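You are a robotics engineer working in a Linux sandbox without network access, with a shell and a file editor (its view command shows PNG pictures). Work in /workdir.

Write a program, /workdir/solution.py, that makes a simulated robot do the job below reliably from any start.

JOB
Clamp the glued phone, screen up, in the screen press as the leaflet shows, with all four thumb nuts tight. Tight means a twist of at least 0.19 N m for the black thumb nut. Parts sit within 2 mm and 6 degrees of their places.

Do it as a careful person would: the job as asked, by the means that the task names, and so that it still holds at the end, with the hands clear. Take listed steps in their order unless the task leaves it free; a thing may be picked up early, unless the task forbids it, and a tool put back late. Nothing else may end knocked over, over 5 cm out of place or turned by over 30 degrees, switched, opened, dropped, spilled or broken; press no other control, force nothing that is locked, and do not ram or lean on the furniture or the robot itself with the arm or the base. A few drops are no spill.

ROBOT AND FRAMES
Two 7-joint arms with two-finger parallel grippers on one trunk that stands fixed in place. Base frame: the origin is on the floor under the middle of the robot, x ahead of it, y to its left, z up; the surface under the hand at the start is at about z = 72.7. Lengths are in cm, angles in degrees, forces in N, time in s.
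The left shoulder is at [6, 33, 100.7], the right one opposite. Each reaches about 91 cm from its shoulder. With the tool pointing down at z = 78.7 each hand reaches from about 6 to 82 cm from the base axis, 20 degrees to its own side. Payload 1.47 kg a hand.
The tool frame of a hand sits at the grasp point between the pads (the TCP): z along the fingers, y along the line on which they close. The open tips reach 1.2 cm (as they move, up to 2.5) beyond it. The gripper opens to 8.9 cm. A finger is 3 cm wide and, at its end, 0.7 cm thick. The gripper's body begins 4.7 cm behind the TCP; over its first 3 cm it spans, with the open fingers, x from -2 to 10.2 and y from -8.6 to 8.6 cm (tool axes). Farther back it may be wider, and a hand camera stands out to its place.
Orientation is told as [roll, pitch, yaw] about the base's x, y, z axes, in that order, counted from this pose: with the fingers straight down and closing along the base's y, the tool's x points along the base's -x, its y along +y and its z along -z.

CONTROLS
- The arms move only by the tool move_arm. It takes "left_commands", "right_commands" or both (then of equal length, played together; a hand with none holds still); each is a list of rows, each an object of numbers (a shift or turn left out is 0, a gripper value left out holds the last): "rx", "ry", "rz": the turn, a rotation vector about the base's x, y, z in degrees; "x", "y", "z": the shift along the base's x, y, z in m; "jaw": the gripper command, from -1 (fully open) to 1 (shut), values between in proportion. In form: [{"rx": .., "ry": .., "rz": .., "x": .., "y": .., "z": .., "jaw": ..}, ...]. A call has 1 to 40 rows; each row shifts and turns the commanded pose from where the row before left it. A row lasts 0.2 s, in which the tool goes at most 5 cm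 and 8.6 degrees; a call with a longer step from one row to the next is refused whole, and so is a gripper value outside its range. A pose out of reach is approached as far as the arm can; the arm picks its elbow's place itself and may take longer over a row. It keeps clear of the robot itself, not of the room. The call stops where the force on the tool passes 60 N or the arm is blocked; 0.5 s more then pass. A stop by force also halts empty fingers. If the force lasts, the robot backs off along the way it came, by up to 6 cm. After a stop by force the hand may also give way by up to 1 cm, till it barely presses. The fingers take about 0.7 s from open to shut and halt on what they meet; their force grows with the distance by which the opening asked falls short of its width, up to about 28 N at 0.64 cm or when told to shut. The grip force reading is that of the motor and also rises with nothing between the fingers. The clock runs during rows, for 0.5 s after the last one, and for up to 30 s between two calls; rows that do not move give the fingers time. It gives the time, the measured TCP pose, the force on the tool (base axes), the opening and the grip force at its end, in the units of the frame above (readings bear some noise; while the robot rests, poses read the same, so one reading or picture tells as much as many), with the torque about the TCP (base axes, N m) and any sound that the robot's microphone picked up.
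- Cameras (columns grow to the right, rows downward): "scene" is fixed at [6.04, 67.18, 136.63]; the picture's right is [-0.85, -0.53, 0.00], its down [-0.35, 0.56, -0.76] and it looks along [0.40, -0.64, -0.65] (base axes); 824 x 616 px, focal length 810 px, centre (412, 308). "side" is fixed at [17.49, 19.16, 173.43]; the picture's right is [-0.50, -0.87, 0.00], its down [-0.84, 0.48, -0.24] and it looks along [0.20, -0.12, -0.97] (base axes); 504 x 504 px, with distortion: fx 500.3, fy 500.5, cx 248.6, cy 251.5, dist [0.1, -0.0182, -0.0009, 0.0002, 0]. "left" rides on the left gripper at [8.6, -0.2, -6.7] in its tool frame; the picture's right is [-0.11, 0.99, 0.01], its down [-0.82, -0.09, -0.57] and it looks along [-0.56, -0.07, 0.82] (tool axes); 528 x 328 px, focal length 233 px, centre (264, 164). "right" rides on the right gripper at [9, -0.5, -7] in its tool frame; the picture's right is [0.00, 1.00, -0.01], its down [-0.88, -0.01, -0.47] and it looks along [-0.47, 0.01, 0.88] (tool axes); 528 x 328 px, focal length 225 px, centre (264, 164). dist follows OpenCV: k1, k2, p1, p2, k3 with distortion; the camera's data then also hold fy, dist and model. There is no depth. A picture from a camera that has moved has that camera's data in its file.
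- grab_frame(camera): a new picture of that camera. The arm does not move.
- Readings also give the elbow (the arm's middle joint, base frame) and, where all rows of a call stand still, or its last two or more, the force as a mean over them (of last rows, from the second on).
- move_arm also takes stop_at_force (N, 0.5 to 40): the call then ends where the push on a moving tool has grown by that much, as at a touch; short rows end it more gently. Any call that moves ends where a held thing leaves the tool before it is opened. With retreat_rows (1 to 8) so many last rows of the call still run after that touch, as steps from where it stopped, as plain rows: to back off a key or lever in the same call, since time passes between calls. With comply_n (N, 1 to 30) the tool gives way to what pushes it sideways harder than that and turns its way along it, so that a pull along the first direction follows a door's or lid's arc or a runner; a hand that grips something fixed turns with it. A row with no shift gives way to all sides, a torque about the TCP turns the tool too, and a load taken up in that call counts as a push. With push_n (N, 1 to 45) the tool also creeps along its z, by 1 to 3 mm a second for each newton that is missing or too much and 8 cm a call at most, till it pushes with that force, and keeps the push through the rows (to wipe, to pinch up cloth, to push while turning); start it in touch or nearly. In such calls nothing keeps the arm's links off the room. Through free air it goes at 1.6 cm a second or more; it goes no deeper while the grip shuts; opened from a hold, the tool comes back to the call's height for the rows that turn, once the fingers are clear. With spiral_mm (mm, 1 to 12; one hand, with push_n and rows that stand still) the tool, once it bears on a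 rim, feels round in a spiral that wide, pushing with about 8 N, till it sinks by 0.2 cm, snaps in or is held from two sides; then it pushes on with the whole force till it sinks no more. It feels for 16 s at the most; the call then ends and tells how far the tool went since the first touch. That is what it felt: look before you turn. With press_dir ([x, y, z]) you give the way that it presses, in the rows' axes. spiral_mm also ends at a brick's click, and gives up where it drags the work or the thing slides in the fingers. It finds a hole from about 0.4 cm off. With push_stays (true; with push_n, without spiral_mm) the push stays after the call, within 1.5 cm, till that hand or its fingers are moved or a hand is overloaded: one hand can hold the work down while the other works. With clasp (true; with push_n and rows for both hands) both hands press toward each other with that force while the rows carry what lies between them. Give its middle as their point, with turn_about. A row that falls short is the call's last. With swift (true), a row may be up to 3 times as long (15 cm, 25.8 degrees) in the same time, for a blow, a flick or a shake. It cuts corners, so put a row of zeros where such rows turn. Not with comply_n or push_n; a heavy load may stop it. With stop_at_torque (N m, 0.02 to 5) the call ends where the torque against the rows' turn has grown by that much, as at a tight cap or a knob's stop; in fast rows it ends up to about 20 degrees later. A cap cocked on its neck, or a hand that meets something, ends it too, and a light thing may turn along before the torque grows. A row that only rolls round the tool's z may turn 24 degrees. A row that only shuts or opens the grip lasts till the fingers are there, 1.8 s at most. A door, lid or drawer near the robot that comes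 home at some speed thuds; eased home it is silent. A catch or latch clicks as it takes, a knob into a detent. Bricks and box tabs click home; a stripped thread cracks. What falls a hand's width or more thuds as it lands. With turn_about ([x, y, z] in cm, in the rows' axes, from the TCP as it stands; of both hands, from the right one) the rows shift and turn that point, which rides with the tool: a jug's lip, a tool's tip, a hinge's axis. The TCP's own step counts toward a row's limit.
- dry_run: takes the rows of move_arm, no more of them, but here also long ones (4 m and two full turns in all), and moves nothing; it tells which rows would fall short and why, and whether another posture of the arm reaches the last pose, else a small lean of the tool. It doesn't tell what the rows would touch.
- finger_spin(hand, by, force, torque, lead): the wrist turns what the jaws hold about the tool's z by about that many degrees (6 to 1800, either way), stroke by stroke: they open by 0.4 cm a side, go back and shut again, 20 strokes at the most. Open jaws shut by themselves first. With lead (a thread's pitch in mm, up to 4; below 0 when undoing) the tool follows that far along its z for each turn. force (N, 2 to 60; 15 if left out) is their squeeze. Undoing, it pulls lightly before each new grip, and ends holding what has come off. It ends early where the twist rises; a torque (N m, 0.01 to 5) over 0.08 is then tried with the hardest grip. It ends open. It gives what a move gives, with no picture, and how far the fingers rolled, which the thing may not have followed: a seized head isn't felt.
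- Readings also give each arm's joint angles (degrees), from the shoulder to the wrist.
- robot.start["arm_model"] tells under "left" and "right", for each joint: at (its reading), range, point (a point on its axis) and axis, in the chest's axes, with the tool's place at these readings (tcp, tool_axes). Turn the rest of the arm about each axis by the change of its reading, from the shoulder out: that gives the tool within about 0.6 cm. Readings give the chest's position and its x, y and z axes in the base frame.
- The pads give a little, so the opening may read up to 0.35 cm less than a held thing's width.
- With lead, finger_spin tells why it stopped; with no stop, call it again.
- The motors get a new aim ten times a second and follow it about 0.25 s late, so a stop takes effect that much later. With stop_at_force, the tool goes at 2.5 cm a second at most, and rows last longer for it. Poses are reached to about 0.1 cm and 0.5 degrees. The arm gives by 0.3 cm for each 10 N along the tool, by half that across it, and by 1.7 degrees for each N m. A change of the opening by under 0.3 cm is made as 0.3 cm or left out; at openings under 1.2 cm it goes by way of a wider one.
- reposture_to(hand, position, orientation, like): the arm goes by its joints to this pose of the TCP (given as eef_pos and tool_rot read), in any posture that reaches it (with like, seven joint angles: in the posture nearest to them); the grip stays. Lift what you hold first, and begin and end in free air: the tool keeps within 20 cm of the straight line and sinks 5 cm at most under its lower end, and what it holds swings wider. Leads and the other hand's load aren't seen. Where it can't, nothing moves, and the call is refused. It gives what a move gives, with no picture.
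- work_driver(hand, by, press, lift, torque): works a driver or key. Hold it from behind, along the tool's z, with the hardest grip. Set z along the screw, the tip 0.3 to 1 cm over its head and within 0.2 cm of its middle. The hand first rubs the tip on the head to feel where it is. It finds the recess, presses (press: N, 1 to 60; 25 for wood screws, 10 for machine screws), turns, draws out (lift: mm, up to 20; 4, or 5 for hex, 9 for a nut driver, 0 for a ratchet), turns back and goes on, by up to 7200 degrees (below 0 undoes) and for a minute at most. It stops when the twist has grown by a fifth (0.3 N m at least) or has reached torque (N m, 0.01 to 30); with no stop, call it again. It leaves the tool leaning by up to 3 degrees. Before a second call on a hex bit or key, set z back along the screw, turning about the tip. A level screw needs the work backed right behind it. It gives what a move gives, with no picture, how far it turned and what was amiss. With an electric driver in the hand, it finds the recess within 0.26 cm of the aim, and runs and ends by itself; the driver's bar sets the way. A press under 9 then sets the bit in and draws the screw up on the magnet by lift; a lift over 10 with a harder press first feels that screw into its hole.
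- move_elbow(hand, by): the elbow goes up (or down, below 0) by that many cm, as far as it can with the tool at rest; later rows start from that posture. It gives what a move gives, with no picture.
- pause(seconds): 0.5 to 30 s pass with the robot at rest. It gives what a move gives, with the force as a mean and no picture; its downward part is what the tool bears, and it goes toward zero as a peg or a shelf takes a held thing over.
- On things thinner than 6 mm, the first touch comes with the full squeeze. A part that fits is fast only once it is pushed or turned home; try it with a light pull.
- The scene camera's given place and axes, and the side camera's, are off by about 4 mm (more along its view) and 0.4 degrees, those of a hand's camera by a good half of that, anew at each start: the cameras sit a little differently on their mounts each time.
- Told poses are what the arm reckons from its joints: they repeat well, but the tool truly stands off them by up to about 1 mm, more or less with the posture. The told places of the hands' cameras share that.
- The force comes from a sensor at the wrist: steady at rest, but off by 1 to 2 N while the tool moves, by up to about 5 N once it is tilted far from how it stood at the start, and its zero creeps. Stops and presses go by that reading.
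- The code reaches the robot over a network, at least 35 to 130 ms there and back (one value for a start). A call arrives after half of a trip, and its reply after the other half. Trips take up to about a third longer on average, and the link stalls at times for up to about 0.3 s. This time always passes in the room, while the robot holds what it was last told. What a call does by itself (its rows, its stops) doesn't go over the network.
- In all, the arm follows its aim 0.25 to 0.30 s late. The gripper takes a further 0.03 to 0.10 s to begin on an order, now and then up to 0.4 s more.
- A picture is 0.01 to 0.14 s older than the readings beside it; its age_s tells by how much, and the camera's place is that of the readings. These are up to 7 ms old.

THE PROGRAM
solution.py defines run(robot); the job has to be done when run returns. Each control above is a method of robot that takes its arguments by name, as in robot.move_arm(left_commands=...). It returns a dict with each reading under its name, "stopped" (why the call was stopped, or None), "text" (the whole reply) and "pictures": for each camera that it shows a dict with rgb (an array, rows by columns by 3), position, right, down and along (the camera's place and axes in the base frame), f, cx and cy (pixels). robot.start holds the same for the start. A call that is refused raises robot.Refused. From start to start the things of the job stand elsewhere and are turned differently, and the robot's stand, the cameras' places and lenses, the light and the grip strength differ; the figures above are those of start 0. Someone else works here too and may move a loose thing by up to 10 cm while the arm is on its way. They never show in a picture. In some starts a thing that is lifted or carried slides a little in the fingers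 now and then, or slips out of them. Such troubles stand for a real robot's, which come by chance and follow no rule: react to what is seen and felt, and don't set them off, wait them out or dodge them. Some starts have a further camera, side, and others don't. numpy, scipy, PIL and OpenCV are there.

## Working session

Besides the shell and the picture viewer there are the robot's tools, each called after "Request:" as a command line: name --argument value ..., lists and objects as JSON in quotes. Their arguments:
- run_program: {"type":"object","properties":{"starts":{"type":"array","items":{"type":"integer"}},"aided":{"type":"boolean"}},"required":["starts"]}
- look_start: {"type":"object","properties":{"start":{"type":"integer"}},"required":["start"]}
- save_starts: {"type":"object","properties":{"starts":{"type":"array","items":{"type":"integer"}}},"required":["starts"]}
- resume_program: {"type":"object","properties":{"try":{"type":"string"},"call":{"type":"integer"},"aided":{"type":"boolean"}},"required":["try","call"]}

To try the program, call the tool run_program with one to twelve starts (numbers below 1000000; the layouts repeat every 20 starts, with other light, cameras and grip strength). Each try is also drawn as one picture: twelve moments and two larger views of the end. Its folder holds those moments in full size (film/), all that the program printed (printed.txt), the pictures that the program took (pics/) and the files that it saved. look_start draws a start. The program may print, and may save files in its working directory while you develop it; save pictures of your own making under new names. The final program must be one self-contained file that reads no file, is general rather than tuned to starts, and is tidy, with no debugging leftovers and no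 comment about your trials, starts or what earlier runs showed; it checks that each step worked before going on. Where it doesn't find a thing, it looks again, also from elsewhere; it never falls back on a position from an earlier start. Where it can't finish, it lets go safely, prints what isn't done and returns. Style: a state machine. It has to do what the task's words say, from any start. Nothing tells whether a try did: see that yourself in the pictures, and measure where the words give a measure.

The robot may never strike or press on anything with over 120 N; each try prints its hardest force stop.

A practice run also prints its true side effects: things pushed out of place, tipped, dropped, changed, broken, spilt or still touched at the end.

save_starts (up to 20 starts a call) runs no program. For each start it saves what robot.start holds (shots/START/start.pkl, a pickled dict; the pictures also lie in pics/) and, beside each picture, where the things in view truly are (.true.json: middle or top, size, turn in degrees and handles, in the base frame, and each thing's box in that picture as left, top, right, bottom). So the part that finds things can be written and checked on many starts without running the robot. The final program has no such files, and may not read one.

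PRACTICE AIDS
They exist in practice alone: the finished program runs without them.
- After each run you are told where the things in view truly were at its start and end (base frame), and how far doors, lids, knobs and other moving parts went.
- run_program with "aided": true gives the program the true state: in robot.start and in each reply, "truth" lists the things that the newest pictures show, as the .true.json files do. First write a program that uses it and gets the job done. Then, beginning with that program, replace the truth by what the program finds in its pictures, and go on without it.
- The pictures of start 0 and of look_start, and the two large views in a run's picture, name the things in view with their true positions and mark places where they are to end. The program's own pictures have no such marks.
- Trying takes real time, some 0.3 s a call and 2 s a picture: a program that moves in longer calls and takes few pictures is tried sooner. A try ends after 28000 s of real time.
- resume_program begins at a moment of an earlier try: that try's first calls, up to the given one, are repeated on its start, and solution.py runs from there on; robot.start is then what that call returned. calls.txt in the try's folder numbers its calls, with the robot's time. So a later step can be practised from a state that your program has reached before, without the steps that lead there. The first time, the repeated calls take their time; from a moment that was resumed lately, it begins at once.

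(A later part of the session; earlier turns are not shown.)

```bash
cd /workdir && cat src/p4_bench.py
```

```text
# ---------------------------------------------------------------- the bench

ORDER = dict(dowel=2, mould=1, phone=1, pad=1, sleeve=4, plate=1, washer=4, nut=4)
ROUND = ("dowel", "sleeve", "washer", "nut")
REVERSIBLE = ("dowel", "sleeve", "washer")  # both ends are alike
SOFT = ("mould", "pad")
SURE, CERTAIN = 0.5, 0.7  # qualities of a match from which on a part, or one askew, counts as seen
CELL = 0.2  # of the charts in which parts are sought
# The patch of colour by which a part is noticed: half sizes (or radius, 0), and its heights.
PATCHES = dict(mould=(7.9, 2.8, [0.4]), phone=(4.83, 2.5, [0.76]), pad=(7.9, 2.7, [0.5]),
               nut=(1.4, 0, [0.9, 1.5]), plate=(2.86, 0.71, [1.9, 2.6]),
               sleeve=(0.85, 0, [0.9]), washer=(1.05, 0, [0.3, 1.0]), dowel=(0.45, 0, [0.4, 1.8]))
LOOKALIKES = dict(pad=["phone"], plate=["phone", "pad", "nut"], nut=["phone", "pad"],
                  washer=["phone"], dowel=["nut", "sleeve"])


@dataclass(eq=False)
class Part:
    kind: str
    pose: np.ndarray
    quality: float = 1.0
    seat: int = None  # which of its kind's seats it has
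    run: float = 0.0  # of a nut: how far it has been turned down its thread
    snug: bool = False  # and whether it has been tightened


class Bench:
    """What is known of the kit, the leaflet and the parts."""

    def __init__(self, kit, scale):
        self.leaflet = self.table = None
        self.gauged = False  # whether its height has been felt
        self.loose, self.fitted = [], []
        self.doubted = []  # parts that the hand went for and did not get
        self.kit = self.base = kit  # the poses of the tray and of the press that stands on it
        self.set_scale(scale)

    def set_scale(self, scale):
        self.scale = scale
        self.press = press_shape().scaled(scale)
        self.tray = tray_shape().add(holders_shape()).scaled(scale)
        self.shapes = {kind: part_shape(kind).scaled(scale) for kind in ORDER}

    def move_press(self, pose):
        self.base = level([*pose[:2, 3], self.base[2, 3]], yaw_of(pose))
        for part in self.fitted:
            part.pose = self.seat(part.kind, part.seat)

    @classmethod
    def find(cls, views):
        """The bench, if the pictures show the tray with the press on it."""
        cell = 0.5
        xs, ys = np.arange(10, 100, cell), np.arange(-80, 70, cell)
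        grid = lattice(xs, ys, [TABLE_GUESS + 0.8]).reshape(len(xs), len(ys), 3)
        green, yellow = chart_of(views, "table", grid), chart_of(views, "dowel", grid)
        layers = list(itertools.product(range(-30, 31, 2), (0.97, 1.0, 1.03)))
        scores = np.array([0.5 * stands_out(yellow, LABEL, yaw, 1.5, cell / size)
                           - stands_out(green, TRAY, yaw, 2.0, cell / size)
                           for yaw, size in layers])
        for layer, row, column in peaks(scores, 0.1, 5, 6):
            yaw, size = layers[layer]
            guess = level(grid[row, column] - Z * TRAY_TOP, yaw)
            both = tray_shape().add(press_shape())
            kit = fit(both.scaled(size), guess, views, (0.7, 0.9, 0.7), (0, 0, 1.2),
                      stretch=0.015, slack=0.7)
            size *= kit.scale
            kit = fit(both.scaled(size), kit.pose, views, 0.3, (0, 0, 0.4), stretch=0.01, slack=0.7)
            size *= kit.scale
            if fit(press_shape().scaled(size), kit.pose, views, 0.1, 0.1, slack=0.7).score > 0.5:
                return cls(kit.pose, size)
        return None

    def find_press(self, views):
        """Follow the press, should it have been pushed on its tray."""
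        for reach in (0, 10):
            ways = lattice(spread(-reach, reach, 2.5), spread(-reach, reach, 2.5), [0])
            best = max((fit(self.press, shifted(way) @ self.base, views, (0.7, 0.7, 0),
                            (0, 0, 2 + reach / 2), slack=0.7) for way in ways), key=lambda f: f.score)
            log("again", place_of(best.pose) - place_of(self.base), turn_between(self.base, best.pose)[2], best.score, reach)  #DBG
            if best.score > 0.55:
                if distance(best.pose, self.base) + abs(turn_between(self.base, best.pose)[2]) / 4 > 0.5:
                    self.move_press(best.pose)
                return

    def at(self, x, y, z):
        """The pose of a place on the tray, given at scale 1."""
        return self.kit @ shifted(self.scale * np.array([x, y, z]))

    def on_press(self, x, y, z):
        return self.base @ shifted(self.scale * np.array([x, y, z]))

    def seat(self, kind, number):
        """The pose in which a part is to end."""
        below = dict(phone=["mould"], pad=["mould", "phone"], plate=["sleeve"],
                     washer=["sleeve", "plate"], nut=["sleeve", "plate", "washer"])
        height = sum(HEIGHTS[other] for other in below.get(kind, ()))
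        if kind == "dowel":
            return self.on_press(*HOLES[number], -HOLE_DEPTH)
        return self.on_press(*(STUDS[number] if kind in ROUND else (0, 0)), height)

    def entry(self, kind):
        """The height of a part's underside where it first meets what guides it to its seat."""
        dowels = HEIGHTS["dowel"] - HOLE_DEPTH
        return self.at(0, 0, dict(dowel=0, mould=dowels, phone=0.76, pad=dowels).get(kind, STUD_TOP))[2, 3]

    def free_seats(self, kind):
        taken = [part.seat for part in self.fitted if part.kind == kind]
        return [number for number in range(ORDER[kind]) if number not in taken]

    @property
    def due(self):
        """The kind of part that the leaflet calls for next."""
        return next((kind for kind in ORDER if self.free_seats(kind)), None)

    def seat_of(self, part):
        """The number of the free seat in or on which a round part stands, else None."""
        for number in self.free_seats(part.kind) if part.kind in ROUND and tilt_of(part.pose) < 10 else ():
            way = place_of(part.pose) - place_of(self.seat(part.kind, number))
            if np.linalg.norm(way[:2]) < 0.4 and way[2] < dict(dowel=1.0, nut=1.2).get(part.kind, 0.3):
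                return number
        return None

    def obstacles(self, but=None):
        clouds = [self.cloud(part) for part in self.fitted + self.loose if part is not but]
        return np.vstack([carry(self.kit, self.tray.cloud), carry(self.base, self.press.cloud),
                          self.leaflet] + clouds)

    def middle(self, part):
        return carry(part.pose, Z * HEIGHTS[part.kind] * self.scale / 2)

    def cloud(self, part):
        return carry(part.pose, self.shapes[part.kind].cloud)

    def balance(self, view):
        """Tell a picture the colour that the bare tray has in it."""
        x, y, hx, hy = TRAY
        spots = lattice(spread(x - hx + 1, x + hx - 1, 1), spread(y - hy + 1, y + hy - 1, 1),
                        [TRAY_TOP])
        spots = spots[(spots[:, 0] < -10) | (np.abs(spots[:, 1] + 8) < 1) | (spots[:, 1] < -26)
                      | (np.abs(spots[:, 1] - 8) < 1) | (spots[:, 0] > 10)]
        colours = view.colours(carry(self.kit, spots * self.scale))
        if len(colours) > 30:
            view.grey = np.median(colours, axis=0)
        return view

    def ground(self, points, parts=(), least=1.5):
        """The height at these points of the faces that are at least twice so wide."""
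        height = np.full(len(points), self.at(0, 0, TABLE_TOP)[2, 3])
        things = [(self.tray, self.kit), (self.press, self.base)]
        for shape, pose in things + [(self.shapes[p.kind], p.pose) for p in parts]:
            local = carry(inverse(pose), points)[:, :2]
            for solid in shape.solids[shape.solids[:, 3:5].min(1) > least]:
                over = (np.abs(local - solid[:2]) < solid[3:5]).all(1)
                height[over] = np.maximum(height[over], pose[2, 3] + solid[2] + solid[5])
        return height

    def find_leaflet(self, views):
        guesses = [self.at(x, y, TABLE_TOP + 0.4) @ turned(Z * yaw)
                   for x in (16, 20) for y in spread(-15, 15, 6) for yaw in spread(-21, 21, 7)]
        card, views = leaflet_shape(), [view.behind([(self.tray, self.kit, 0.7)]) for view in views]
        fits = [fit(card, guess, views, (1.2, 1.8, 0), (0, 0, 2.2), "table", stretch=0.03,
                    pivot=place_of(guess), slack=0.7) for guess in guesses]
        best = max(fits, key=lambda f: f.score * np.sqrt(f.length))
        self.leaflet = carry(best.pose, card.cloud * best.scale)
        log('leaflet', place_of(inverse(self.kit) @ best.pose), yaw_of(best.pose) - yaw_of(self.kit), best.score)  #DBG
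        return best.score > 0.6

    def patch(self, part):
        """Points that outline the part's patch of colour."""
        hx, hy, _ = PATCHES[part.kind]
        cloud = self.shapes[part.kind].cloud
        if part.kind in ("phone", "plate"):
            heights = [HEIGHTS[part.kind], cloud[:, 2].max() / self.scale]
            cloud = lattice([-hx, hx], [-hy, hy], heights) * self.scale
        return carry(part.pose, cloud)

    def settled(self, kind, pose):
        """The pose put exactly on what is under it, and how far above that it was."""
        shape = self.shapes[kind]
        if kind in REVERSIBLE and tilt_of(pose) > 135:
            pose = pose @ overturned(kind, self.scale)
        if tilt_of(pose) < (4.0 if kind in ROUND else 1.5):
            pose = level(place_of(pose), yaw_of(pose))
        elif tilt_of(pose) > 175:
            pose = level(place_of(pose)) @ turned(X * 180)
        elif abs(tilt_of(pose) - 90) < 5:
            pose = turned(swing_between(pose[:3, 2], pose[:3, 2] * [1, 1, 0]), carry(pose, shape.middle)) @ pose
        points = carry(pose, np.vstack([shape.cloud, [0, 0, 0]]))
        pegs = kind == "washer" and tilt_of(pose) < 1
        gap = (points[:, 2] - self.ground(points, self.fitted, 0.6 if pegs else 1.5)).min()
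        return shifted(-Z * gap) @ pose, gap

    def measure(self, part, views, doubt=1.0):
        """The part as it lies in the pictures, from a guess that is about right."""
        kind, shape, slant = part.kind, self.shapes[part.kind], tilt_of(part.pose)
        askew = abs(slant - 90 * round(slant / 90)) > 3
        tilt = 4.0 if askew else dict(nut=4.0, plate=2.0, dowel=0.0, sleeve=0.0).get(kind, 1.0)
        yaw = 4.0 if kind not in ROUND else 10.0 if slant > 20 else 0.0
        found = fit(shape, part.pose, views, (0.2 * doubt, 0.2 * doubt, 0.3 if tilt else 0.08),
                    (tilt, tilt, yaw * doubt), kind, slack=0.5)
        rest, gap = self.settled(kind, found.pose)
        leeway = 0.55 if kind == "washer" and tilt_of(rest) < 1 else 0.35
        if abs(gap) < leeway:  # else it rests on something unknown
            found = fit(shape, rest, views, (0.12, 0.12, 0), (0, 0, yaw / 8), kind, stretch=0.01, slack=0.5)
        part = Part(kind, found.pose)
        colour = overlap(views, kind, self.patch(part))
        if kind == "pad":  # it may be bent
            part.quality = ((found.score + colour) / 2) ** 2 * min(colour / 0.85, 1) * (gap > -leeway)
        elif kind == "washer" and 45 < tilt_of(part.pose) < 135:  # only its rim is lit, a mere strip
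            part.quality = CERTAIN * found.score ** 2 * min(colour / 0.35, 1)
        else:
            outline = max(found.score, colour) if kind in ("dowel", "sleeve") else found.score  # they gleam
            part.quality = outline ** 2 * min(colour / 0.7, 1)
        if max(gap, part.pose[2, 3] - self.ground(self.middle(part)[None])[0]) < -leeway:
            part.quality *= 0.6  # it would be sunk in the tray
        part.detail = (found.score, colour)  #DBG
        return part

    def blind(self, kind, views):
        """The views without the known things that look like this kind."""
        x, y, hx, hy = LABEL
        outlines = [self.leaflet] + [self.cloud(p) for p in self.loose
                                     if p.kind in LOOKALIKES.get(kind, ())]
        if kind in ("dowel", "washer"):
            corners = lattice([x - hx, x + hx], [y - hy, y + hy], [TRAY_TOP])
            outlines.append(carry(self.kit, corners * self.scale))
        return [view.without(outlines) for view in views]

    def area(self):
        """A grid of points on the table all round the kit."""
        xs, ys = np.arange(-36, 28, CELL), np.arange(-56, 56, CELL)
        return carry(self.at(0, 0, TABLE_TOP), lattice(xs, ys, [0])).reshape(len(xs), len(ys), 3)

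    def find_table(self, views):
        """Note over which points of the area the table lies."""
        grid, (x, y, hx, hy) = self.area(), self.scale * np.array(TRAY)
        beyond = (np.abs(carry(inverse(self.kit), grid)[..., :2] - [x, y]) - [hx, hy]).max(2)
        green = chart_of(views, "table", grid)
        green = (green > 0.5 * np.median(green[np.abs(beyond - 1.5) < 0.7])).astype(np.uint8)
        green = cv2.morphologyEx(green, cv2.MORPH_OPEN, np.ones((9, 9))) | (beyond < 2)
        hull = cv2.convexHull(cv2.findNonZero(green))
        self.table = cv2.fillConvexPoly(green, hull, 1)

    def candidates(self, kind, views, thorough=False):
        """For each patch of the kind's colour, the poses in which a part may rest there."""
        hx, hy, heights = PATCHES[kind]
        grid, small = self.area(), kind in ROUND
        ground = self.ground(grid.reshape(-1, 3), self.fitted + self.loose * small).reshape(grid.shape[:2])
        near = np.ones((11, 11) if small else (21, 21))
        floors = [np.dstack([grid[..., :2], spill(ground, near)]) for spill in (cv2.dilate, cv2.erode)]
        charts = [chart_of(views, kind, floor + Z * height).clip(-0.2) for floor in floors for height in heights]
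        stacks = [list(itertools.product(charts, [0] if small else range(0, 180, 10), [hx]))]
        if kind == "nut":  # on a dark ground it is noticed by its bright middle
            stacks[0] += [(-chart, 0, 0.6) for chart in charts]
        if small and thorough:  # on its side it makes a narrower, higher patch
            stacks.append([(chart_of(views, kind, floor + Z * 1.7 * hx), 0, 0.6 * hx) for floor in floors])
        for layers, spare in zip(stacks, (20 if thorough else 10, 10)):
            scores = np.array([stands_out(chart, (0, 0, half, hy), yaw, 0.7, CELL / self.scale)
                               for chart, yaw, half in layers])
            scores *= (cv2.dilate if small else cv2.erode)(self.table, near)
            for layer, row, column in peaks(scores, 0.15, 11, ORDER[kind] + spare):
                places = np.unique([floor[row, column] for floor in floors], axis=0)
                yield [level(place, yaw_of(self.kit) + layers[layer][1]) for place in places]
        for x, y in WASHER_PEGS if kind == "washer" else ():
            yield [self.at(x, y, RISER_TOP)]
        for number in self.free_seats(kind) if kind == self.due and small else ():
            seat = shifted(Z * THREAD * (kind == "nut")) @ self.seat(kind, number)
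            yield [seat, shifted(Z * 0.4) @ seat]

    def tumbled(self, kind, views, rest):
        """The part, lying any way near a resting pose, that best covers a patch of its colour."""
        chance, parts = np.random.default_rng(0), [Part(kind, rest)]
        for way, turn in ((0.4, 60), (0.3, 30), (0.15, 15), (0.08, 8)):
            way, turn = (way, turn) if kind in ROUND else (way * np.array([1, 1, 4]), turn / 5)
            parts += [Part(kind, shifted(chance.normal(0, way, 3))
                           @ turned(chance.normal(0, turn, 3), self.middle(part)) @ part.pose)
                      for part in parts * (240 // len(parts))]
            parts = sorted(parts, key=lambda part: -overlap(views, kind, self.patch(part)))[:6]
        return parts

    def best_of(self, guesses, views):
        if guesses[0].kind == "phone":  # its patch of colour doesn't tell which way round it lies
            guesses = [replace(guess, pose=guess.pose @ turned(Z * a) @ shifted(X * 0.2))
                       for guess in guesses for a in (0, 180)]
        return max((self.measure(guess, views) for guess in guesses), key=lambda part: part.quality)

    def guesses(self, kind, views, rest, thorough):
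        """A part in each of the ways in which it is likely to rest at a place."""
        upright = [Part(kind, rest)] + [Part(kind, rest @ overturned(kind, self.scale))] * (kind == "nut")
        if kind not in ROUND or (kind == "washer" and not thorough):
            return upright
        fallen = [Part(kind, rest @ turned(Z * a) @ shifted(X * b * HEIGHTS[kind]) @ lying(kind, self.scale))
                  for a in range(0, 180 if kind in REVERSIBLE else 360, 20) for b in (-0.27, 0, 0.27)]
        fallen.sort(key=lambda part: -overlap(views, kind, self.patch(part)))
        return upright + fallen[:9 if thorough else 1:3]

    def among(self, part, others, reach=1.2):
        """Whether one of the others is at the part's place, seen from above."""
        return any(np.linalg.norm((self.middle(part) - self.middle(other))[:2]) < reach for other in others)

    def search(self, kind, views, thorough=False):
        """The parts of a kind that the pictures show, the surest first."""
        views, parts, places = self.blind(kind, views), [], []
        for rests in self.candidates(kind, views, thorough):
            spot = place_of(rests[0]) + Z
            close = sorted(views, key=lambda view: (not view.sees(spot[None], 12)[0],
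                                                    np.linalg.norm(place_of(view.pose) - spot)))[:3]
            guesses = [guess for rest in rests for guess in self.guesses(kind, close, rest, thorough)]
            parts.append(self.best_of(guesses, close))
            places.append((rests[-1], close))
        certain = [part for part in parts if part.quality > CERTAIN]
        for rest, close in places * thorough:
            if not self.among(Part(kind, rest), certain):
                askew = self.best_of(self.tumbled(kind, close, rest), close)
                parts += [askew] * bool(askew.quality > CERTAIN)
        found = []
        for part in sorted(parts, key=lambda part: -part.quality):
            if part.quality > SURE and not self.among(part, found, 1.4):
                found.append(part)
        return found

    def take_stock(self, views):
        """Find all the parts that are still loose; one that is due may lie any way."""
        self.loose = []
        for kind in filter(self.free_seats, PATCHES):
            alike = (kind, "dowel") if kind == self.due else ROUND
            fitted = [part for part in self.fitted if part.kind in alike]
            wanted = len(self.free_seats(kind))
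            for thorough in (False, True):
                found = [part for part in self.search(kind, views, thorough) if not self.among(part, fitted)]
                trusted = [part for part in found if not self.among(part, self.doubted)]
                log("stock", kind, *[f"{self.middle(p)} t{tilt_of(p.pose):.0f} q{p.quality:.2f}" for p in found])  #DBG
                if kind != self.due or len(trusted) >= wanted:
                    break
            self.loose += sorted(found, key=lambda part: part not in trusted)[:wanted]
```

```bash
cd /workdir && cat src/p5_arm.py src/p6_plan.py
```

```text
# ---------------------------------------------------------------- arms

DOWN = np.diag([-1.0, 1.0, -1.0, 1.0])  # the tool at roll, pitch and yaw 0
FULL_OPEN = 8.88
HAND_LENGTH = 24.7  # from the TCP to the wrist
GIVE = 0.015  # cm by which the arm gives across the tool, for each newton


class Setback(Exception):
    """A step did not go as meant."""


def tool_pose(position, yaw, lean=0.0):
    """At yaw 180 the camera is on the far side of the hand; leaning raises it."""
    return level(position, yaw) @ DOWN @ turned(Y * lean)


def tool_yaw(pose):
    return heading(pose[:3, 1]) - 90


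def tool_lean(pose):
    return np.degrees(np.arcsin(pose[2, 0]))


def rows_for(poses):
    """Rows of move_arm that lead from the first of these poses through the others."""
    return [dict(zip(("x", "y", "z", "rx", "ry", "rz"),
                     np.r_[(place_of(b) - place_of(a)) / 100, turn_between(a, b)].tolist()))
            for a, b in zip(poses, poses[1:])]


def jaw_row(width):
    return dict(jaw=float(np.clip(1 - 2 * width / FULL_OPEN, -1, 1)))


class Arm:
    def __init__(self, robot, name):
        self.robot, self.name = robot, name
        self.side = 1 if name == "left" else -1
        self.shoulder = np.array([6.0, 33.0 * self.side, 100.7])
        self.home = tool_pose([38, 44 * self.side, 106], 180)
        self.readings = robot.start
        self.mount_error = np.eye(4)
        self.offset = np.zeros(3)  # of the tool from where the joints put it
        self.gripped = (0, 0)  # the openings between which the fingers have their part
        self.lost = False  # whether a thing has left the fingers since they last moved

    def read(self, key):
        return np.array(self.readings[f"{self.name}_{key}"], float)

    @property
    def pose(self):
        pose = shifted(self.read("eef_pos") + self.offset)
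        pose[:3, :3] = Rotation.from_euler("xyz", self.read("tool_rot"), degrees=True).as_matrix()
        return pose @ DOWN

    @property
    def width(self):
        return float(self.read("width"))

    def above(self, pose):
        return self.pose[2, 3] - pose[2, 3]

    def twist_about(self, point):
        """The torque on the tool about an upright axis through the point, in N m."""
        lever = (place_of(self.pose) - point) / 100
        return self.read("ft_torque")[2] + np.cross(lever, self.read("force"))[2]

    def posture(self, pose):
        """With the elbow up: the reach to spare, the wrist's bend and its twist from the middle."""
        axis = pose[:3, 2]
        wrist = place_of(pose) - HAND_LENGTH * axis - self.shoulder
        forearm = wrist
        for _ in range(3):
            joint = wrist - 7.6 * unit(forearm - axis * (forearm @ axis))
            span, out = np.linalg.norm(joint), unit(joint)
            droop = np.arccos(min((span ** 2 + 35.2 ** 2 - 29.8 ** 2) / (70.4 * span), 1)) + 0.22
            forearm = np.cos(droop) * out - np.sin(droop) * unit(Z - out * out[2])
        return min(63.8 - span, (span - 11.5) / 2), angle_between(forearm, axis), heading(forearm @ pose[:3, :3])

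    def between(self, start, goal, step=3.5, turn=7.5):
        """Poses along a straight way that turns the hand the way its last joint can."""
        spin = wrap(tool_yaw(goal) - tool_yaw(start))
        swing = turn_between(start, turned(-Z * spin) @ goal)
        way, origin = place_of(goal) - place_of(start), place_of(start)

        def poses(spin, count):
            return [shifted(way * s) @ turned(Z * spin * s, origin) @ turned(swing * s, origin)
                    @ start for s in np.linspace(0, 1, count + 1)]

        def worst_twist(spin):
            return np.abs(np.unwrap([self.posture(p)[2] for p in poses(spin, 10)], period=360)).max()

        if abs(spin) > 15 or np.linalg.norm(way) > 15:
            spin = min(spin, spin - 360 * np.sign(spin), key=worst_twist)
        steps = max(np.linalg.norm(way) / step, (abs(spin) + np.linalg.norm(swing)) / turn)
        return poses(spin, int(steps) + 1)[1:]

    def call(self, control, **arguments):
        """Use a control; gives why it was stopped, or None."""
        self.readings = getattr(self.robot, control)(**arguments)
        self.lost |= "left the tool" in (self.readings["stopped"] or "")
        return self.readings["stopped"]

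    def play(self, rows, **options):
        for first in range(0, len(rows), 40):
            stopped = self.call("move_arm", **{f"{self.name}_commands": rows[first:first + 40]},
                                **options)
            if stopped:
                return stopped
        return None

    def follow(self, poses, width=None, **options):
        """Go through the poses and come to rest; gives why it was stopped, or None."""
        rows = rows_for([self.pose] + poses) + [{}, {}]
        if width is not None:
            rows[0].update(jaw_row(width))
        return self.play(rows, **options)

    def go(self, goal, width=None, step=3.5, **options):
        return self.follow(self.between(self.pose, goal, step), width, **options)

    def feel(self, goal, force=5.0, step=0.12, **options):
        """Go slowly toward the goal; tells whether something was met."""
        return bool(self.go(goal, step=step, stop_at_force=force, **options))

    def shift(self, way, step=0.6):
        return self.go(shifted(way) @ self.pose, step=step)

    def bear_down(self, force, seconds, poses=(), **options):
        """Creep straight down till the tool pushes with this force, through the poses and after."""
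        rows = rows_for([self.pose, *poses]) + [{}] * round(5 * seconds)
        self.play(rows, push_n=force, press_dir=[0, 0, -1], **options)
        if self.lost:
            raise Setback("the part has left the fingers")

    def set_width(self, width):
        self.play([jaw_row(width)])
        self.lost = False

    def grip(self, width, soft=False):
        """Shut the fingers on a part; tells whether they have it."""
        self.gripped = max(width - (1.0 if soft else 0.4), 0.12), width + 0.25
        self.set_width(width - (0.6 if soft else 0.8))
        return self.holding

    @property
    def holding(self):
        """Whether the opening suits the part; soft ones give so much that it takes a look too."""
        return not self.lost and self.gripped[0] < self.width < self.gripped[1]

    def tuck_elbow(self):
        """Raise the elbow where it has swung far aside, above all outward, into the room."""
        out = unit(carry(self.pose, -Z * HAND_LENGTH) - self.shoulder)
        elbow, up = self.read("elbow") - self.shoulder, unit(Z - out * out[2])
        swing = self.side * np.degrees(np.arctan2(np.cross(up, out) @ elbow, up @ elbow))
        if not -40 < swing < 20:
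            before = self.pose  #DBG
            with contextlib.suppress(self.robot.Refused):
                self.call("move_elbow", hand=self.name, by=20)
            elbow = self.read("elbow") - self.shoulder; log("tuck", self.name, round(swing), round(self.side * np.degrees(np.arctan2(np.cross(up, out) @ elbow, up @ elbow))), distance(before, self.pose))  #DBG

    def can_follow(self, poses):
        picks = np.unique(np.linspace(0, len(poses) - 1, 40).round().astype(int))
        rows = rows_for([self.pose] + [poses[i] for i in picks])
        try:
            reply = self.robot.dry_run(**{f"{self.name}_commands": rows})
        except self.robot.Refused:
            return False
        if "every row" not in reply["text"]: log("dry", reply["text"][:300])  #DBG
        return f"{self.name} hand would fall short" not in reply

    def picture(self):
        return self.robot.grab_frame(camera=self.name)["pictures"][self.name]

    def view_of(self, picture, pose, width):
        view = View(picture, shifted(self.offset) @ camera_pose(picture) @ self.mount_error)
        view.covers.append((finger_shape(width), pose, 0.02))
        return view

    def look(self):
        return self.view_of(self.picture(), self.pose, self.width)

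    def calibrate(self, shots):
        """Find how the camera truly sits from the fingers in its (picture, pose, width) shots."""
        mounts = [inverse(pose) @ shifted(self.offset) @ camera_pose(picture) for picture, pose, _ in shots]
        views = [View(picture, mount) for (picture, _, _), mount in zip(shots, mounts)]
        mount = mounts[0]
        fingers = fit([finger_outline(width) for _, _, width in shots], np.eye(4), views,
                      (0.15, 0.15, 0.3), 0.2, axes=mount[:3, :3], pivot=place_of(mount),
                      slack=0.1, noise=0.8)
        if fingers.score > 0.6:
            self.mount_error = inverse(fingers.pose @ mount) @ mount
        log("mount", self.name, place_of(self.mount_error), turn_between(np.eye(4), self.mount_error), fingers.score)  #DBG

    def unwind(self):
        """From anywhere in free air, take the usual posture at the resting place."""
        turn = Rotation.from_matrix((self.home @ DOWN)[:3, :3]).as_euler("xyz", degrees=True)
        self.call("reposture_to", hand=self.name, position=place_of(self.home).tolist(),
                  orientation=turn.tolist(), like=[-20, -35, 0, 135, 0, 75, -20])


# ---------------------------------------------------------------- planning

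WIDTHS = dict(dowel=0.75, mould=5.6, phone=5.56, pad=5.4, sleeve=1.7, plate=1.42, washer=2.09,
              nut=2.8)
# Heights of the fingers' lowest corner above a part's underside, the better first.
TIP_HEIGHTS = dict(dowel=(1.1, 1.6), mould=(-0.04,), phone=(0.05, 0.3), pad=(-0.02, 0.15),
                   sleeve=(0.3, 1.0), plate=(1.1,), washer=(-0.35, -0.04), nut=(0.3, 0.85))
# For each way in which a part may fall, how far beyond its middle that corner goes to turn it.
FALLS = dict(dowel=[(lying, 0.89)], washer=[(lying, 1.2), (overturned, 0.3)],
             sleeve=[(lying, 0.82)], nut=[(lying, 1.95), (overturned, 1.33)])
PLAY = 1.2  # by so much the fingers open wider than a part
RELAY_COST = 8.0
OVERREACH = 16  # the wrist goes no farther beyond the tray's ends, where the room is unknown
NOTCH = 7.5  # the turn from one pose of a stroke to the next


@dataclass(eq=False)
class Grip:
    tool: np.ndarray  # the tool's pose in the part's frame
    width: float
    cost: float
    overhang: float  # how far the fingers reach below the upright part

    @property
    def upright(self):
        """Whether it is a grip from above on the standing part."""
        return self.tool[2, 2] < -0.8


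@dataclass
class Move:
    """A part's way from where it lies to its seat, or to a place from where it gets there."""
    part: Part
    cost: float = 0.0
    arm: Arm = None
    grip: Grip = None
    pick: np.ndarray = None  # poses of the tool
    place: np.ndarray = None
    seat: int = None

    @property
    def goal(self):
        return self.place @ inverse(self.grip.tool)


def grips_for(kind, scale):
    """All the grips on a kind of part: from above as it stands, and as it may have fallen."""

    def by_corner(frame, x, height, lean, cost, width=WIDTHS[kind]):
        tip = tip_reach(width * scale) + SKIN
        corners = np.array([[-1.5, 0, tip], [1.5, 0, tip]])
        tool = frame @ tool_pose([x, 0, height], 180, lean) @ shifted(-corners[int(lean < 0)])
        return Grip(tool, width * scale, cost, max(0, -carry(tool, corners)[:, 2].min()))

    top = part_shape(kind).cloud[:, 2].max() * scale
    leans = (0, 10, 20, 30) + (45,) * (kind != "pad")
    alongs = (0,) if kind in ROUND else (1.2,) if kind == "pad" else (0, -1.2, 1.2)
    yaws = (0, 180) if kind == "phone" else (0,)
    for yaw, lean, (rank, low), along in itertools.product(yaws, leans, enumerate(TIP_HEIGHTS[kind]), alongs):
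        x = along - min(1.5, 0.4 * (top - low) / max(np.tan(np.radians(lean)), 0.01))
        yield by_corner(turned(Z * yaw), x, low, lean, lean / 15 + rank + abs(along))
    for fallen, beyond in FALLS.get(kind, ()):
        # Taken with the hand leaning back, it makes a quarter turn as the hand leans far forward.
        floor = inverse(fallen(kind, scale))
        yield by_corner(floor, beyond, 0, -28, 4.8)
        middle = (WIDTHS if fallen is lying else HEIGHTS)[kind] * scale / 2
        yaws = (0,) if fallen is overturned else range(0, 180 if kind in REVERSIBLE else 360, 90)
        for yaw, high, (x, lean, cost) in itertools.product(yaws, (False, True), (
                (-1.5, 0, 2), (-0.6, 15, 3.5), (-0.2, 30, 5), (-0.5, 0, 5), (-2.5, 0, 5), (-0.2, 45, 7))):
            by_ends = yaw % 180 > 0
            yield by_corner(floor @ turned(Z * yaw), x, high * (middle - 0.12), lean,
                            cost + 3 * high + 2 * by_ends, (HEIGHTS if by_ends else WIDTHS)[kind])


def symmetries(kind, scale):
    spins = [turned(Z * a) for a in range(0, 360, 15 if kind in ROUND else 180)]
    if kind in REVERSIBLE:
        spins += [overturned(kind, scale) @ spin for spin in spins]
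    return spins[:1] if kind == "phone" else spins


def gap_to(boxes, points):
    """The least distance from boxes to points that are given in the boxes' frame."""
    outside = np.maximum(np.abs(points[:, None] - boxes[:, :3]) - boxes[:, 3:], 0)
    return np.sqrt((outside ** 2).sum(2).min(initial=100.0))


def corners_of(boxes):
    return (boxes[:, None, :3] + boxes[:, None, 3:] * lattice(*[(-1, 1)] * 3)).reshape(-1, 3)


def cheapest(ways):
    """The way, given as (cost, ...), that costs least."""
    cost, *way = min(ways, key=lambda way: way[0], default=[np.inf])
    if cost == np.inf:
        raise Setback("a place on the press is out of reach")
    return way


class Planner:
    """Chooses hand and grip so that the hand reaches, and stays clear of, everything."""

    def __init__(self, bench, arms, kind):
        self.bench, self.arms, self.kind = bench, arms, kind
        self.grips = list(grips_for(kind, bench.scale))
        self.width = WIDTHS[kind] * bench.scale

    def crowding(self, tool, obstacles, width, play=PLAY):
        """What it costs that things are near the hand in this pose; infinite if they touch it."""
        fingers = finger_boxes(width, play)
        fingers[:, 2] += SKIN
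        tips, body = carry(tool, corners_of(fingers)), carry(tool, corners_of(HAND_BOXES))
        local = carry(inverse(tool), obstacles)
        near = (obstacles[:, 2] > tips[:, 2].min() + 0.08) & (np.abs(local[:, 0]) < 3)
        room = min(gap_to(fingers, local[near]),
                   gap_to(HAND_BOXES, local[obstacles[:, 2] > body[:, 2].min() - 1.5]) - 0.3)
        points = np.vstack([tips + 0.1 * Z, body - 0.4 * Z])
        wrist = carry(inverse(self.bench.kit) @ tool, -Z * HAND_LENGTH)
        if (room < 0.05 or (points[:, 2] < self.bench.ground(points)).any()
                or abs(wrist[1]) > TRAY[3] + OVERREACH):
            return np.inf
        return 4 * max(0, 0.8 - room)

    def holds(self, pose, but, guided=False):
        """For each (arm, grip) that can hold a part in this pose: the cost and the tool's pose.

        A part that is guided may be let go a little above the pose.
        """
        obstacles = self.bench.obstacles(but)
        obstacles = obstacles[np.linalg.norm((obstacles - place_of(pose))[:, :2], axis=1) < 24]
        found = {}
        for grip, spin in itertools.product(self.grips, symmetries(self.kind, self.bench.scale)):
            tool = shifted(Z * grip.overhang * guided) @ pose @ spin @ grip.tool
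            if abs(tool[2, 1]) > 0.25 or tool[2, 2] > -0.4 or tool[2, 0] < -0.52:
                continue
            costs = {arm: self.strain(arm, tool) for arm in self.arms}
            if min(costs.values()) < np.inf:
                crowding = self.crowding(tool, obstacles, grip.width)
                for arm, cost in costs.items():
                    if cost + crowding < found.get((arm, grip), (np.inf,))[0]:
                        found[arm, grip] = cost + crowding, tool
        return found

    @staticmethod
    def strain(arm, tool):
        spare, bend, twist = arm.posture(tool)
        across = -arm.side * tool[1, 3]
        if spare < 0.5 or not 12 < bend < 115 or abs(twist) > 166 or across > 26:
            return np.inf
        return ((twist / 130) ** 2 + max(0, abs(twist) - 145) / 8 + max(0, 4 - spare) / 3
                + max(0, 25 - bend) / 8 + max(0, across - 5) / 10)

    def touches(self, point, busy):
        """Ways to put shut fingertips on a point: (cost, arm, the tool's pose)."""
        obstacles, ways = self.bench.obstacles(), []
        beside = np.linalg.norm((obstacles - point)[:, :2], axis=1) > 1.0
        obstacles = obstacles[beside & (obstacles[:, 2] > point[2] + 0.2)]
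        for arm, yaw, lean in itertools.product(self.arms, range(60, 301, 20), (0, 10, 20, 30)):
            tool = tool_pose(point, yaw, lean) @ shifted([min(lean / 14, 1.4), 0, -tip_reach(0) - SKIN])
            tool[2, 3] += (1.5 - min(lean / 14, 1.4)) * np.sin(np.radians(lean))
            cost = self.strain(arm, tool) + lean / 15 + (arm is not busy)
            ways.append((cost + self.crowding(tool, obstacles, 0, 0), arm, tool))
        return [way for way in ways if way[0] < np.inf]

    def swivel(self, arm, tool, axis):
        """Turns about an upright axis that the hand has room for, over a quarter turn at most."""
        obstacles = self.bench.obstacles()

        def free(angle):
            pose = turned(Z * angle, axis) @ tool
            return self.strain(arm, pose) + self.crowding(pose, obstacles, self.width, 0) < 4.5

        less, more = sorted((list(itertools.takewhile(free, side * 2 * NOTCH * np.arange(1, 7)))
                             for side in (-arm.side, arm.side)), key=len)
        return (more + less)[:6]

    def pinches(self, dowel, busy):
        """The best arm, and two of its poses, to pinch a fitted dowel from two directions."""
        obstacles, ways = self.bench.obstacles(dowel), []
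        tools = [(grip.cost, dowel.pose @ turned(Z * angle) @ grip.tool)
                 for grip in self.grips if grip.upright for angle in range(0, 360, 15)]
        for arm in self.arms:
            rated = [(cost + self.strain(arm, tool), tool) for cost, tool in tools]
            rated = [(cost + self.crowding(tool, obstacles, self.width), tool) for cost, tool in rated if cost < np.inf]
            ways += [(a[0] + b[0] + 12 * abs(a[1][:, 1] @ b[1][:, 1]) + (arm is not busy), arm, a[1], b[1])
                     for a, b in itertools.combinations(rated, 2)]
        return cheapest(ways)

    def strokes(self, nut, busy):
        """Ways to turn a nut on its stud, the best first: (arm, clockwise poses of the tool)."""
        obstacles, ways = self.bench.obstacles(nut), []
        grips = [grip for grip in self.grips if grip.upright][::len(TIP_HEIGHTS["nut"])]
        for arm, grip in itertools.product(self.arms, grips):
            tools = [nut.pose @ turned(-Z * angle) @ grip.tool for angle in np.arange(0, 360, NOTCH)]
            first = np.argmax([arm.posture(tool)[2] for tool in tools])
            for free, run in itertools.groupby(tools[first:] + tools[:first], key=lambda tool: (
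                    self.strain(arm, tool) < 4.5 and arm.posture(tool)[0] > 1.2
                    and self.crowding(tool, obstacles, self.width) < 0.5)):
                run = list(run)
                if free and len(run) > 5:
                    upright = run[0][2, 2] < -0.999
                    ways.append((len(run) * (1 + upright) * (1 + 0.2 * (arm is busy)), arm, run))
        return [way[1:] for way in sorted(ways, key=lambda way: -way[0])]

    def goals(self, part):
        """For each (arm, grip): the cost, the tool's pose and the number of the best free seat."""
        found = {}
        for number in self.bench.free_seats(self.kind):
            for key, (cost, tool) in self.holds(self.bench.seat(self.kind, number), part, True).items():
                if cost < found.get(key, (np.inf,))[0]:
                    found[key] = cost, tool, number
        return found

    def spots(self, part):
        """Poses in which a part can be set down, to be taken anew."""
        bench, kind = self.bench, self.kind
        places = [(x, y) for x in (-5.5, -8.0, -14.5) for y in (-32, -25, -19, -13, 0, 13, 19, 25)]
        places += [riser[:2] for riser in RISERS]
        rests = [turned(Z * a) for a in range(0, 360 if kind in ("phone", "nut") else 180, 45)]
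        if kind in ROUND and tilt_of(part.pose) > 45:
            places = [(0, 0), (-11, 0), (-6.5, 13), (-6.5, 22), (-3.5, -26)] + places[-4:]
            rests = [rest @ lying(kind, bench.scale) for rest in rests]
            if kind == "nut":
                rests += [np.eye(4), overturned(kind, bench.scale)]
            if kind == "dowel":  # by a rim, since the fingers that stand it up reach below it
                for side in (-1, 1):
                    yield bench.on_press(0.7 - PRESS[2], 2.3 * side, 0)
                    yield bench.on_press(0, side * (PRESS[3] - 0.7), 0)
                    for x in (-10, -6, 2):
                        yield bench.at(x, TRAY[1] + side * (TRAY[3] - 0.7), TRAY_TOP)
        elif kind in ROUND:
            rests = rests[:1]
        obstacles, cloud = bench.obstacles(part), bench.shapes[kind].cloud
        box = np.r_[bench.shapes[kind].middle, np.ptp(cloud, axis=0) / 2 + 1.5 * Z][None]
        for (x, y), rest in itertools.product(places, rests):
            pose = bench.at(x, y, 0)
            pose[2, 3] = floor = bench.ground(place_of(pose)[None])[0]
            higher = obstacles[obstacles[:, 2] > floor + 0.05]
            if gap_to(box, carry(inverse(pose @ rest), higher)) > 0.7:
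                yield pose @ rest

    def moves(self, part, relays=0):
        """The first moves of the ways that bring a part to a seat with so many stops."""
        goals = self.goals(part)
        stops = [self.holds(spot, part) for spot in self.spots(part)] if relays else []
        for _ in range(relays):
            onward, goals = goals, {}
            for holds in stops:
                rest = min((cost + key[1].cost + onward[key][0] for key, (cost, _) in holds.items()
                            if key in onward), default=np.inf)
                for key, (cost, tool) in holds.items():
                    if cost + rest + RELAY_COST < goals.get(key, (np.inf,))[0]:
                        goals[key] = cost + rest + RELAY_COST, tool, None
        return [Move(part, cost + grip.cost + goals[arm, grip][0], arm, grip, tool, *goals[arm, grip][1:])
                for (arm, grip), (cost, tool) in self.holds(part.pose, part).items()
                if (arm, grip) in goals]
```

```bash
cd /workdir && sed -n 376,402p src/p7_job.py; cat dbg.py; cat x_fall.py; cat src/p1_geometry.py
```

```text
    def shows(self, part, height=0.0, leeway=0.25):
        """Whether a picture, from here or else from aside, shows a part so high over its seat."""
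        bench, kind, start = self.bench, part.kind, self.arm.pose
        if np.linalg.norm((start - part.pose)[:2, 3]) > 4:
            arm, start = cheapest(self.touches(place_of(part.pose) + 5 * Z))
            self.use(arm)
        for way in (0 * X, -4 * X + 3 * Y, -4 * X - 3 * Y):
            self.travel(shifted(way) @ start)
            if kind not in ROUND:
                self.arm.set_width(FULL_OPEN)
            view = self.look()
            if not self.sight_press(view, part.pose, part):
                continue
            seat = shifted(Z * height) @ bench.seat(kind, part.seat)
            doubt = dict(nut=(0.03, 0.03, 0.3), pad=(0.4, 0.3, 0)).get(kind, (0.2, 0.2, 0))
            found = fit(bench.shapes[kind], seat, [view], doubt, 1.0, kind)
            log("check", kind, place_of(found.pose) - place_of(seat), turn_between(seat, found.pose), found.score, self.arm.readings["t"])  #DBG
            if found.score > (0.78 if kind == "pad" else 0.62) and distance(found.pose, seat) < leeway:
                return True
        return False

    # ------------------------------------------------------------ states

    def survey(self):
        """Calibrate the cameras, and find the kit, the leaflet and the table."""
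        for arm in self.arms:
import pickle, time, os
np.set_printoptions(precision=2, suppress=True, linewidth=250)
CALLS = [0]
def log(*a):
    with open("log.txt", "a") as f:
        print(f"[{CALLS[0]}]", *[round(float(x), 3) if isinstance(x, (float, np.floating)) else x for x in a], file=f)
class Counted:
    def __init__(s, r):
        s.r, s.start, s.Refused, s.last = r, r.start, r.Refused, r.start
    def __getattr__(s, n):
        if n.startswith('__'): raise AttributeError(n)
        def f(**k):
            CALLS[0] += 1
            o = getattr(s.r, n)(**k)
            if n == "grab_frame":
                pickle.dump(dict(o, last={k: v for k, v in s.last.items() if k != "pictures"}), open(f"v{CALLS[0]:04d}.pkl", "wb"))
            elif n != "dry_run":
                s.last = o
                if o["stopped"]: log("  stop:", o["stopped"][:170])
            return o
        return f
RESUME = None
def checkpoint(job, state):
    r = job.robot
    for o in [job] + job.arms: o.robot = None
    for a in job.arms: a.readings = {k: v for k, v in a.readings.items() if k != "pictures"}
    class P(pickle.Pickler):
        def persistent_id(s, o):
            return o.__name__ if isinstance(o, type) and globals().get(o.__name__) is o else None
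    P(open(f"c{CALLS[0]:04d}_{state.name}.pkl", "wb")).dump((job, state.name, CALLS[0]))
    for o in [job] + job.arms: o.robot = r
def unpickle(f):
    class U(pickle.Unpickler):
        def persistent_load(s, n): return globals()[n]
    return U(open(f, "rb")).load()
def restore(robot):
    job, state, CALLS[0] = unpickle(RESUME)
    for o in [job] + job.arms: o.robot = robot
    for a in job.arms: a.readings = robot.start if "left_eef_pos" in robot.start else a.readings
    return job, State[state]
def resume(robot):
    job, state = restore(robot)
    job.run(state)
def resume(robot):
    job, state = restore(robot)
    job.bench.set_scale(job.bench.scale); vars(job.bench).setdefault('base', job.bench.kit)
    for k, v in vars(Job(robot)).items(): vars(job).setdefault(k, v)
    job.run(state)
def resume(robot):
    job, state = restore(robot)
    job.bench.set_scale(job.bench.scale); vars(job.bench).setdefault('base', job.bench.kit)
    fresh = Job(robot)
    for k, v in vars(fresh).items(): vars(job).setdefault(k, v)
    for a, b in zip(job.arms, fresh.arms):
        for k, v in vars(b).items(): vars(a).setdefault(k, v)
    job.state = state
    job.run()
def resume(robot):
    job, state = restore(robot)
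    job.bench.set_scale(job.bench.scale); vars(job.bench).setdefault('doubted', [])
    fresh = Job(robot)
    for k, v in vars(fresh).items(): vars(job).setdefault(k, v)
    for a, b in zip(job.arms, fresh.arms):
        for k, v in vars(b).items(): vars(a).setdefault(k, v)
    job.state = state
    job.run()


# test only: lay one nut on its side, one upside down and a washer on edge
def test_grips(kind, scale):
    tip = tip_reach(WIDTHS[kind] * scale) + SKIN
    def by_corner(x, height, lean):
        return tool_pose([x, 0, height], 180, lean) @ shifted([1.5 if lean >= 0 else -1.5, 0, -tip])
    if kind == "washer":
        return [Grip(by_corner(1.55, -0.65, -28), WIDTHS[kind] * scale, 0, 0)]
    return [Grip(by_corner(1.3, 0.2, -28), WIDTHS[kind] * scale, 0, 0), Grip(inverse(turned(Z * 180) @ lying(kind, scale)) @ by_corner(1.95, 0, -28), WIDTHS[kind] * scale, 0, 0)]

def upset(self, kind, source, target, rng):
    bench = self.bench
    planner = Planner(bench, self.arms, kind)
    planner.grips = [g for g in planner.grips if not g.upright and g.cost > 4.7 and g.cost < 4.9 and kind == "nut"] + test_grips(kind, bench.scale)
    moves = []
    for part in [p for p in bench.loose if p.kind == kind and abs(tilt_of(p.pose) - source) < 5][::-1][:(1 if source else 4)]:
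        obstacles, cloud = bench.obstacles(part), bench.shapes[kind].cloud
        box = np.r_[bench.shapes[kind].middle, np.ptp(cloud, axis=0) / 2][None]
        H = planner.holds(part.pose, part)
        for _ in range(200 if H else 0):
            pose = bench.at(rng.uniform(-20, 4), rng.uniform(-26, 12), 0) @ turned(Z * rng.uniform(0, 360))
            pose[2, 3] = floor = bench.ground(place_of(pose)[None])[0]
            if np.ptp(bench.ground(place_of(pose) + compass(8) * 2)) > 0.01 or floor > bench.kit[2, 3] - 0.1: continue
            pose = pose @ target(kind, bench.scale)
            if gap_to(box, carry(inverse(pose), obstacles[obstacles[:, 2] > floor + 0.05])) < 1: continue
            there = planner.holds(pose, part)
            if len(STEPS) == 3 and not any(g in (planner.grips[1], planner.grips[3]) and c < 4 for (_, g), (c, _) in there.items()): continue
            for key, (cost, tool) in there.items():
                if key in H: moves.append(Move(part, cost + H[key][0] + key[1].cost, *key, H[key][1], tool, None))
    for move in sorted(moves, key=lambda m: m.cost)[:8]:
        self.use(move.arm)
        poses = (self.route(move.arm, move.arm.pose, move.pick) + [move.pick] * 3 + self.route(move.arm, move.pick, move.place) + [move.place])
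        if move.arm.can_follow(poses):
            self.move = move
            log("UPSET", kind, source, target.__name__, move.arm.name, move.cost, bench.middle(move.part), "to", bench.middle(Part(kind, move.goal)), move.goal[:3, 2], tool_lean(move.pick))
            return True
    log("UPSET none", kind, source, len(moves))

STEPS = [("nut", 0, lying), ("nut", 90, overturned), ("nut", 0, lying), ("washer", 0, lying)]
LOOKS, GO_ON = [0], True
_choose = Job.choose
def choose(self):
    while STEPS:
        if upset(self, *STEPS.pop(0), np.random.default_rng(len(STEPS) + int(self.bench.kit[0, 3] * 100))):
            return State.PICK
    if LOOKS:
        self.setbacks = LOOKS.pop(0)
        return State.SEARCH
    return _choose(self) if GO_ON else State.END
Job.choose = choose
"""Clamp the glued phone in the screen press, in the leaflet's order.

Dowels, mould, phone, foam pad, stop sleeves, pressure plate, washers, thumb nuts.

Each hand's camera is calibrated on its own fingers. Every thing is then located by
fitting the edges of its model to pictures, and every part is guided home by a picture
that shows both the part and the press. Lengths are in cm, angles in degrees.
"""
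import contextlib
import copy
import itertools
from dataclasses import dataclass, replace
from enum import Enum, auto
from functools import cached_property

import cv2
import numpy as np
from scipy.spatial.transform import Rotation

# ---------------------------------------------------------------- geometry

X, Y, Z = np.eye(3)


def unit(v):
    return v / np.maximum(np.linalg.norm(v, axis=-1, keepdims=True), 1e-9)


def wrap(angle):
    return (angle + 180) % 360 - 180


def shifted(vector):
    pose = np.eye(4)
    pose[:3, 3] = vector
    return pose


def turned(vector, about=(0, 0, 0)):
    pose = np.eye(4)
    pose[:3, :3] = cv2.Rodrigues(np.radians(np.asarray(vector, float)))[0]
    pose[:3, 3] = about - pose[:3, :3] @ about
    return pose


def inverse(pose):
    return np.linalg.inv(pose)


def carry(pose, points):
    return np.asarray(points) @ pose[:3, :3].T + pose[:3, 3]


def place_of(pose):
    return pose[:3, 3].copy()


def turn_between(a, b):
    """The rotation vector, in base axes, that turns pose a like pose b."""
    return Rotation.from_matrix(b[:3, :3] @ a[:3, :3].T).as_rotvec(degrees=True)


def distance(a, b):
    return np.linalg.norm(a[:3, 3] - b[:3, 3])


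def angle_between(u, v):
    return np.degrees(np.arccos(np.clip(u @ v, -1, 1)))


def swing_between(u, v):
    """The least rotation vector that turns direction u into v."""
    return unit(np.cross(u, v)) * angle_between(u, v)


def heading(v):
    return np.degrees(np.arctan2(v[1], v[0]))


def yaw_of(pose):
    return heading(pose[:3, 0])


def tilt_of(pose):
    return angle_between(pose[:3, 2], Z)


def level(position, yaw=0.0):
    return shifted(position) @ turned(Z * yaw)


def compass(count):
    """So many level unit vectors, evenly spread."""
    a = np.arange(count) * 2 * np.pi / count
    return np.c_[np.cos(a), np.sin(a), 0 * a]


def spread(low, high, step):
    return np.linspace(low, high, int(np.ceil((high - low) / step)) + 1)


def lattice(*axes):
    return np.stack(np.meshgrid(*axes, indexing="ij"), -1).reshape(-1, len(axes))
```

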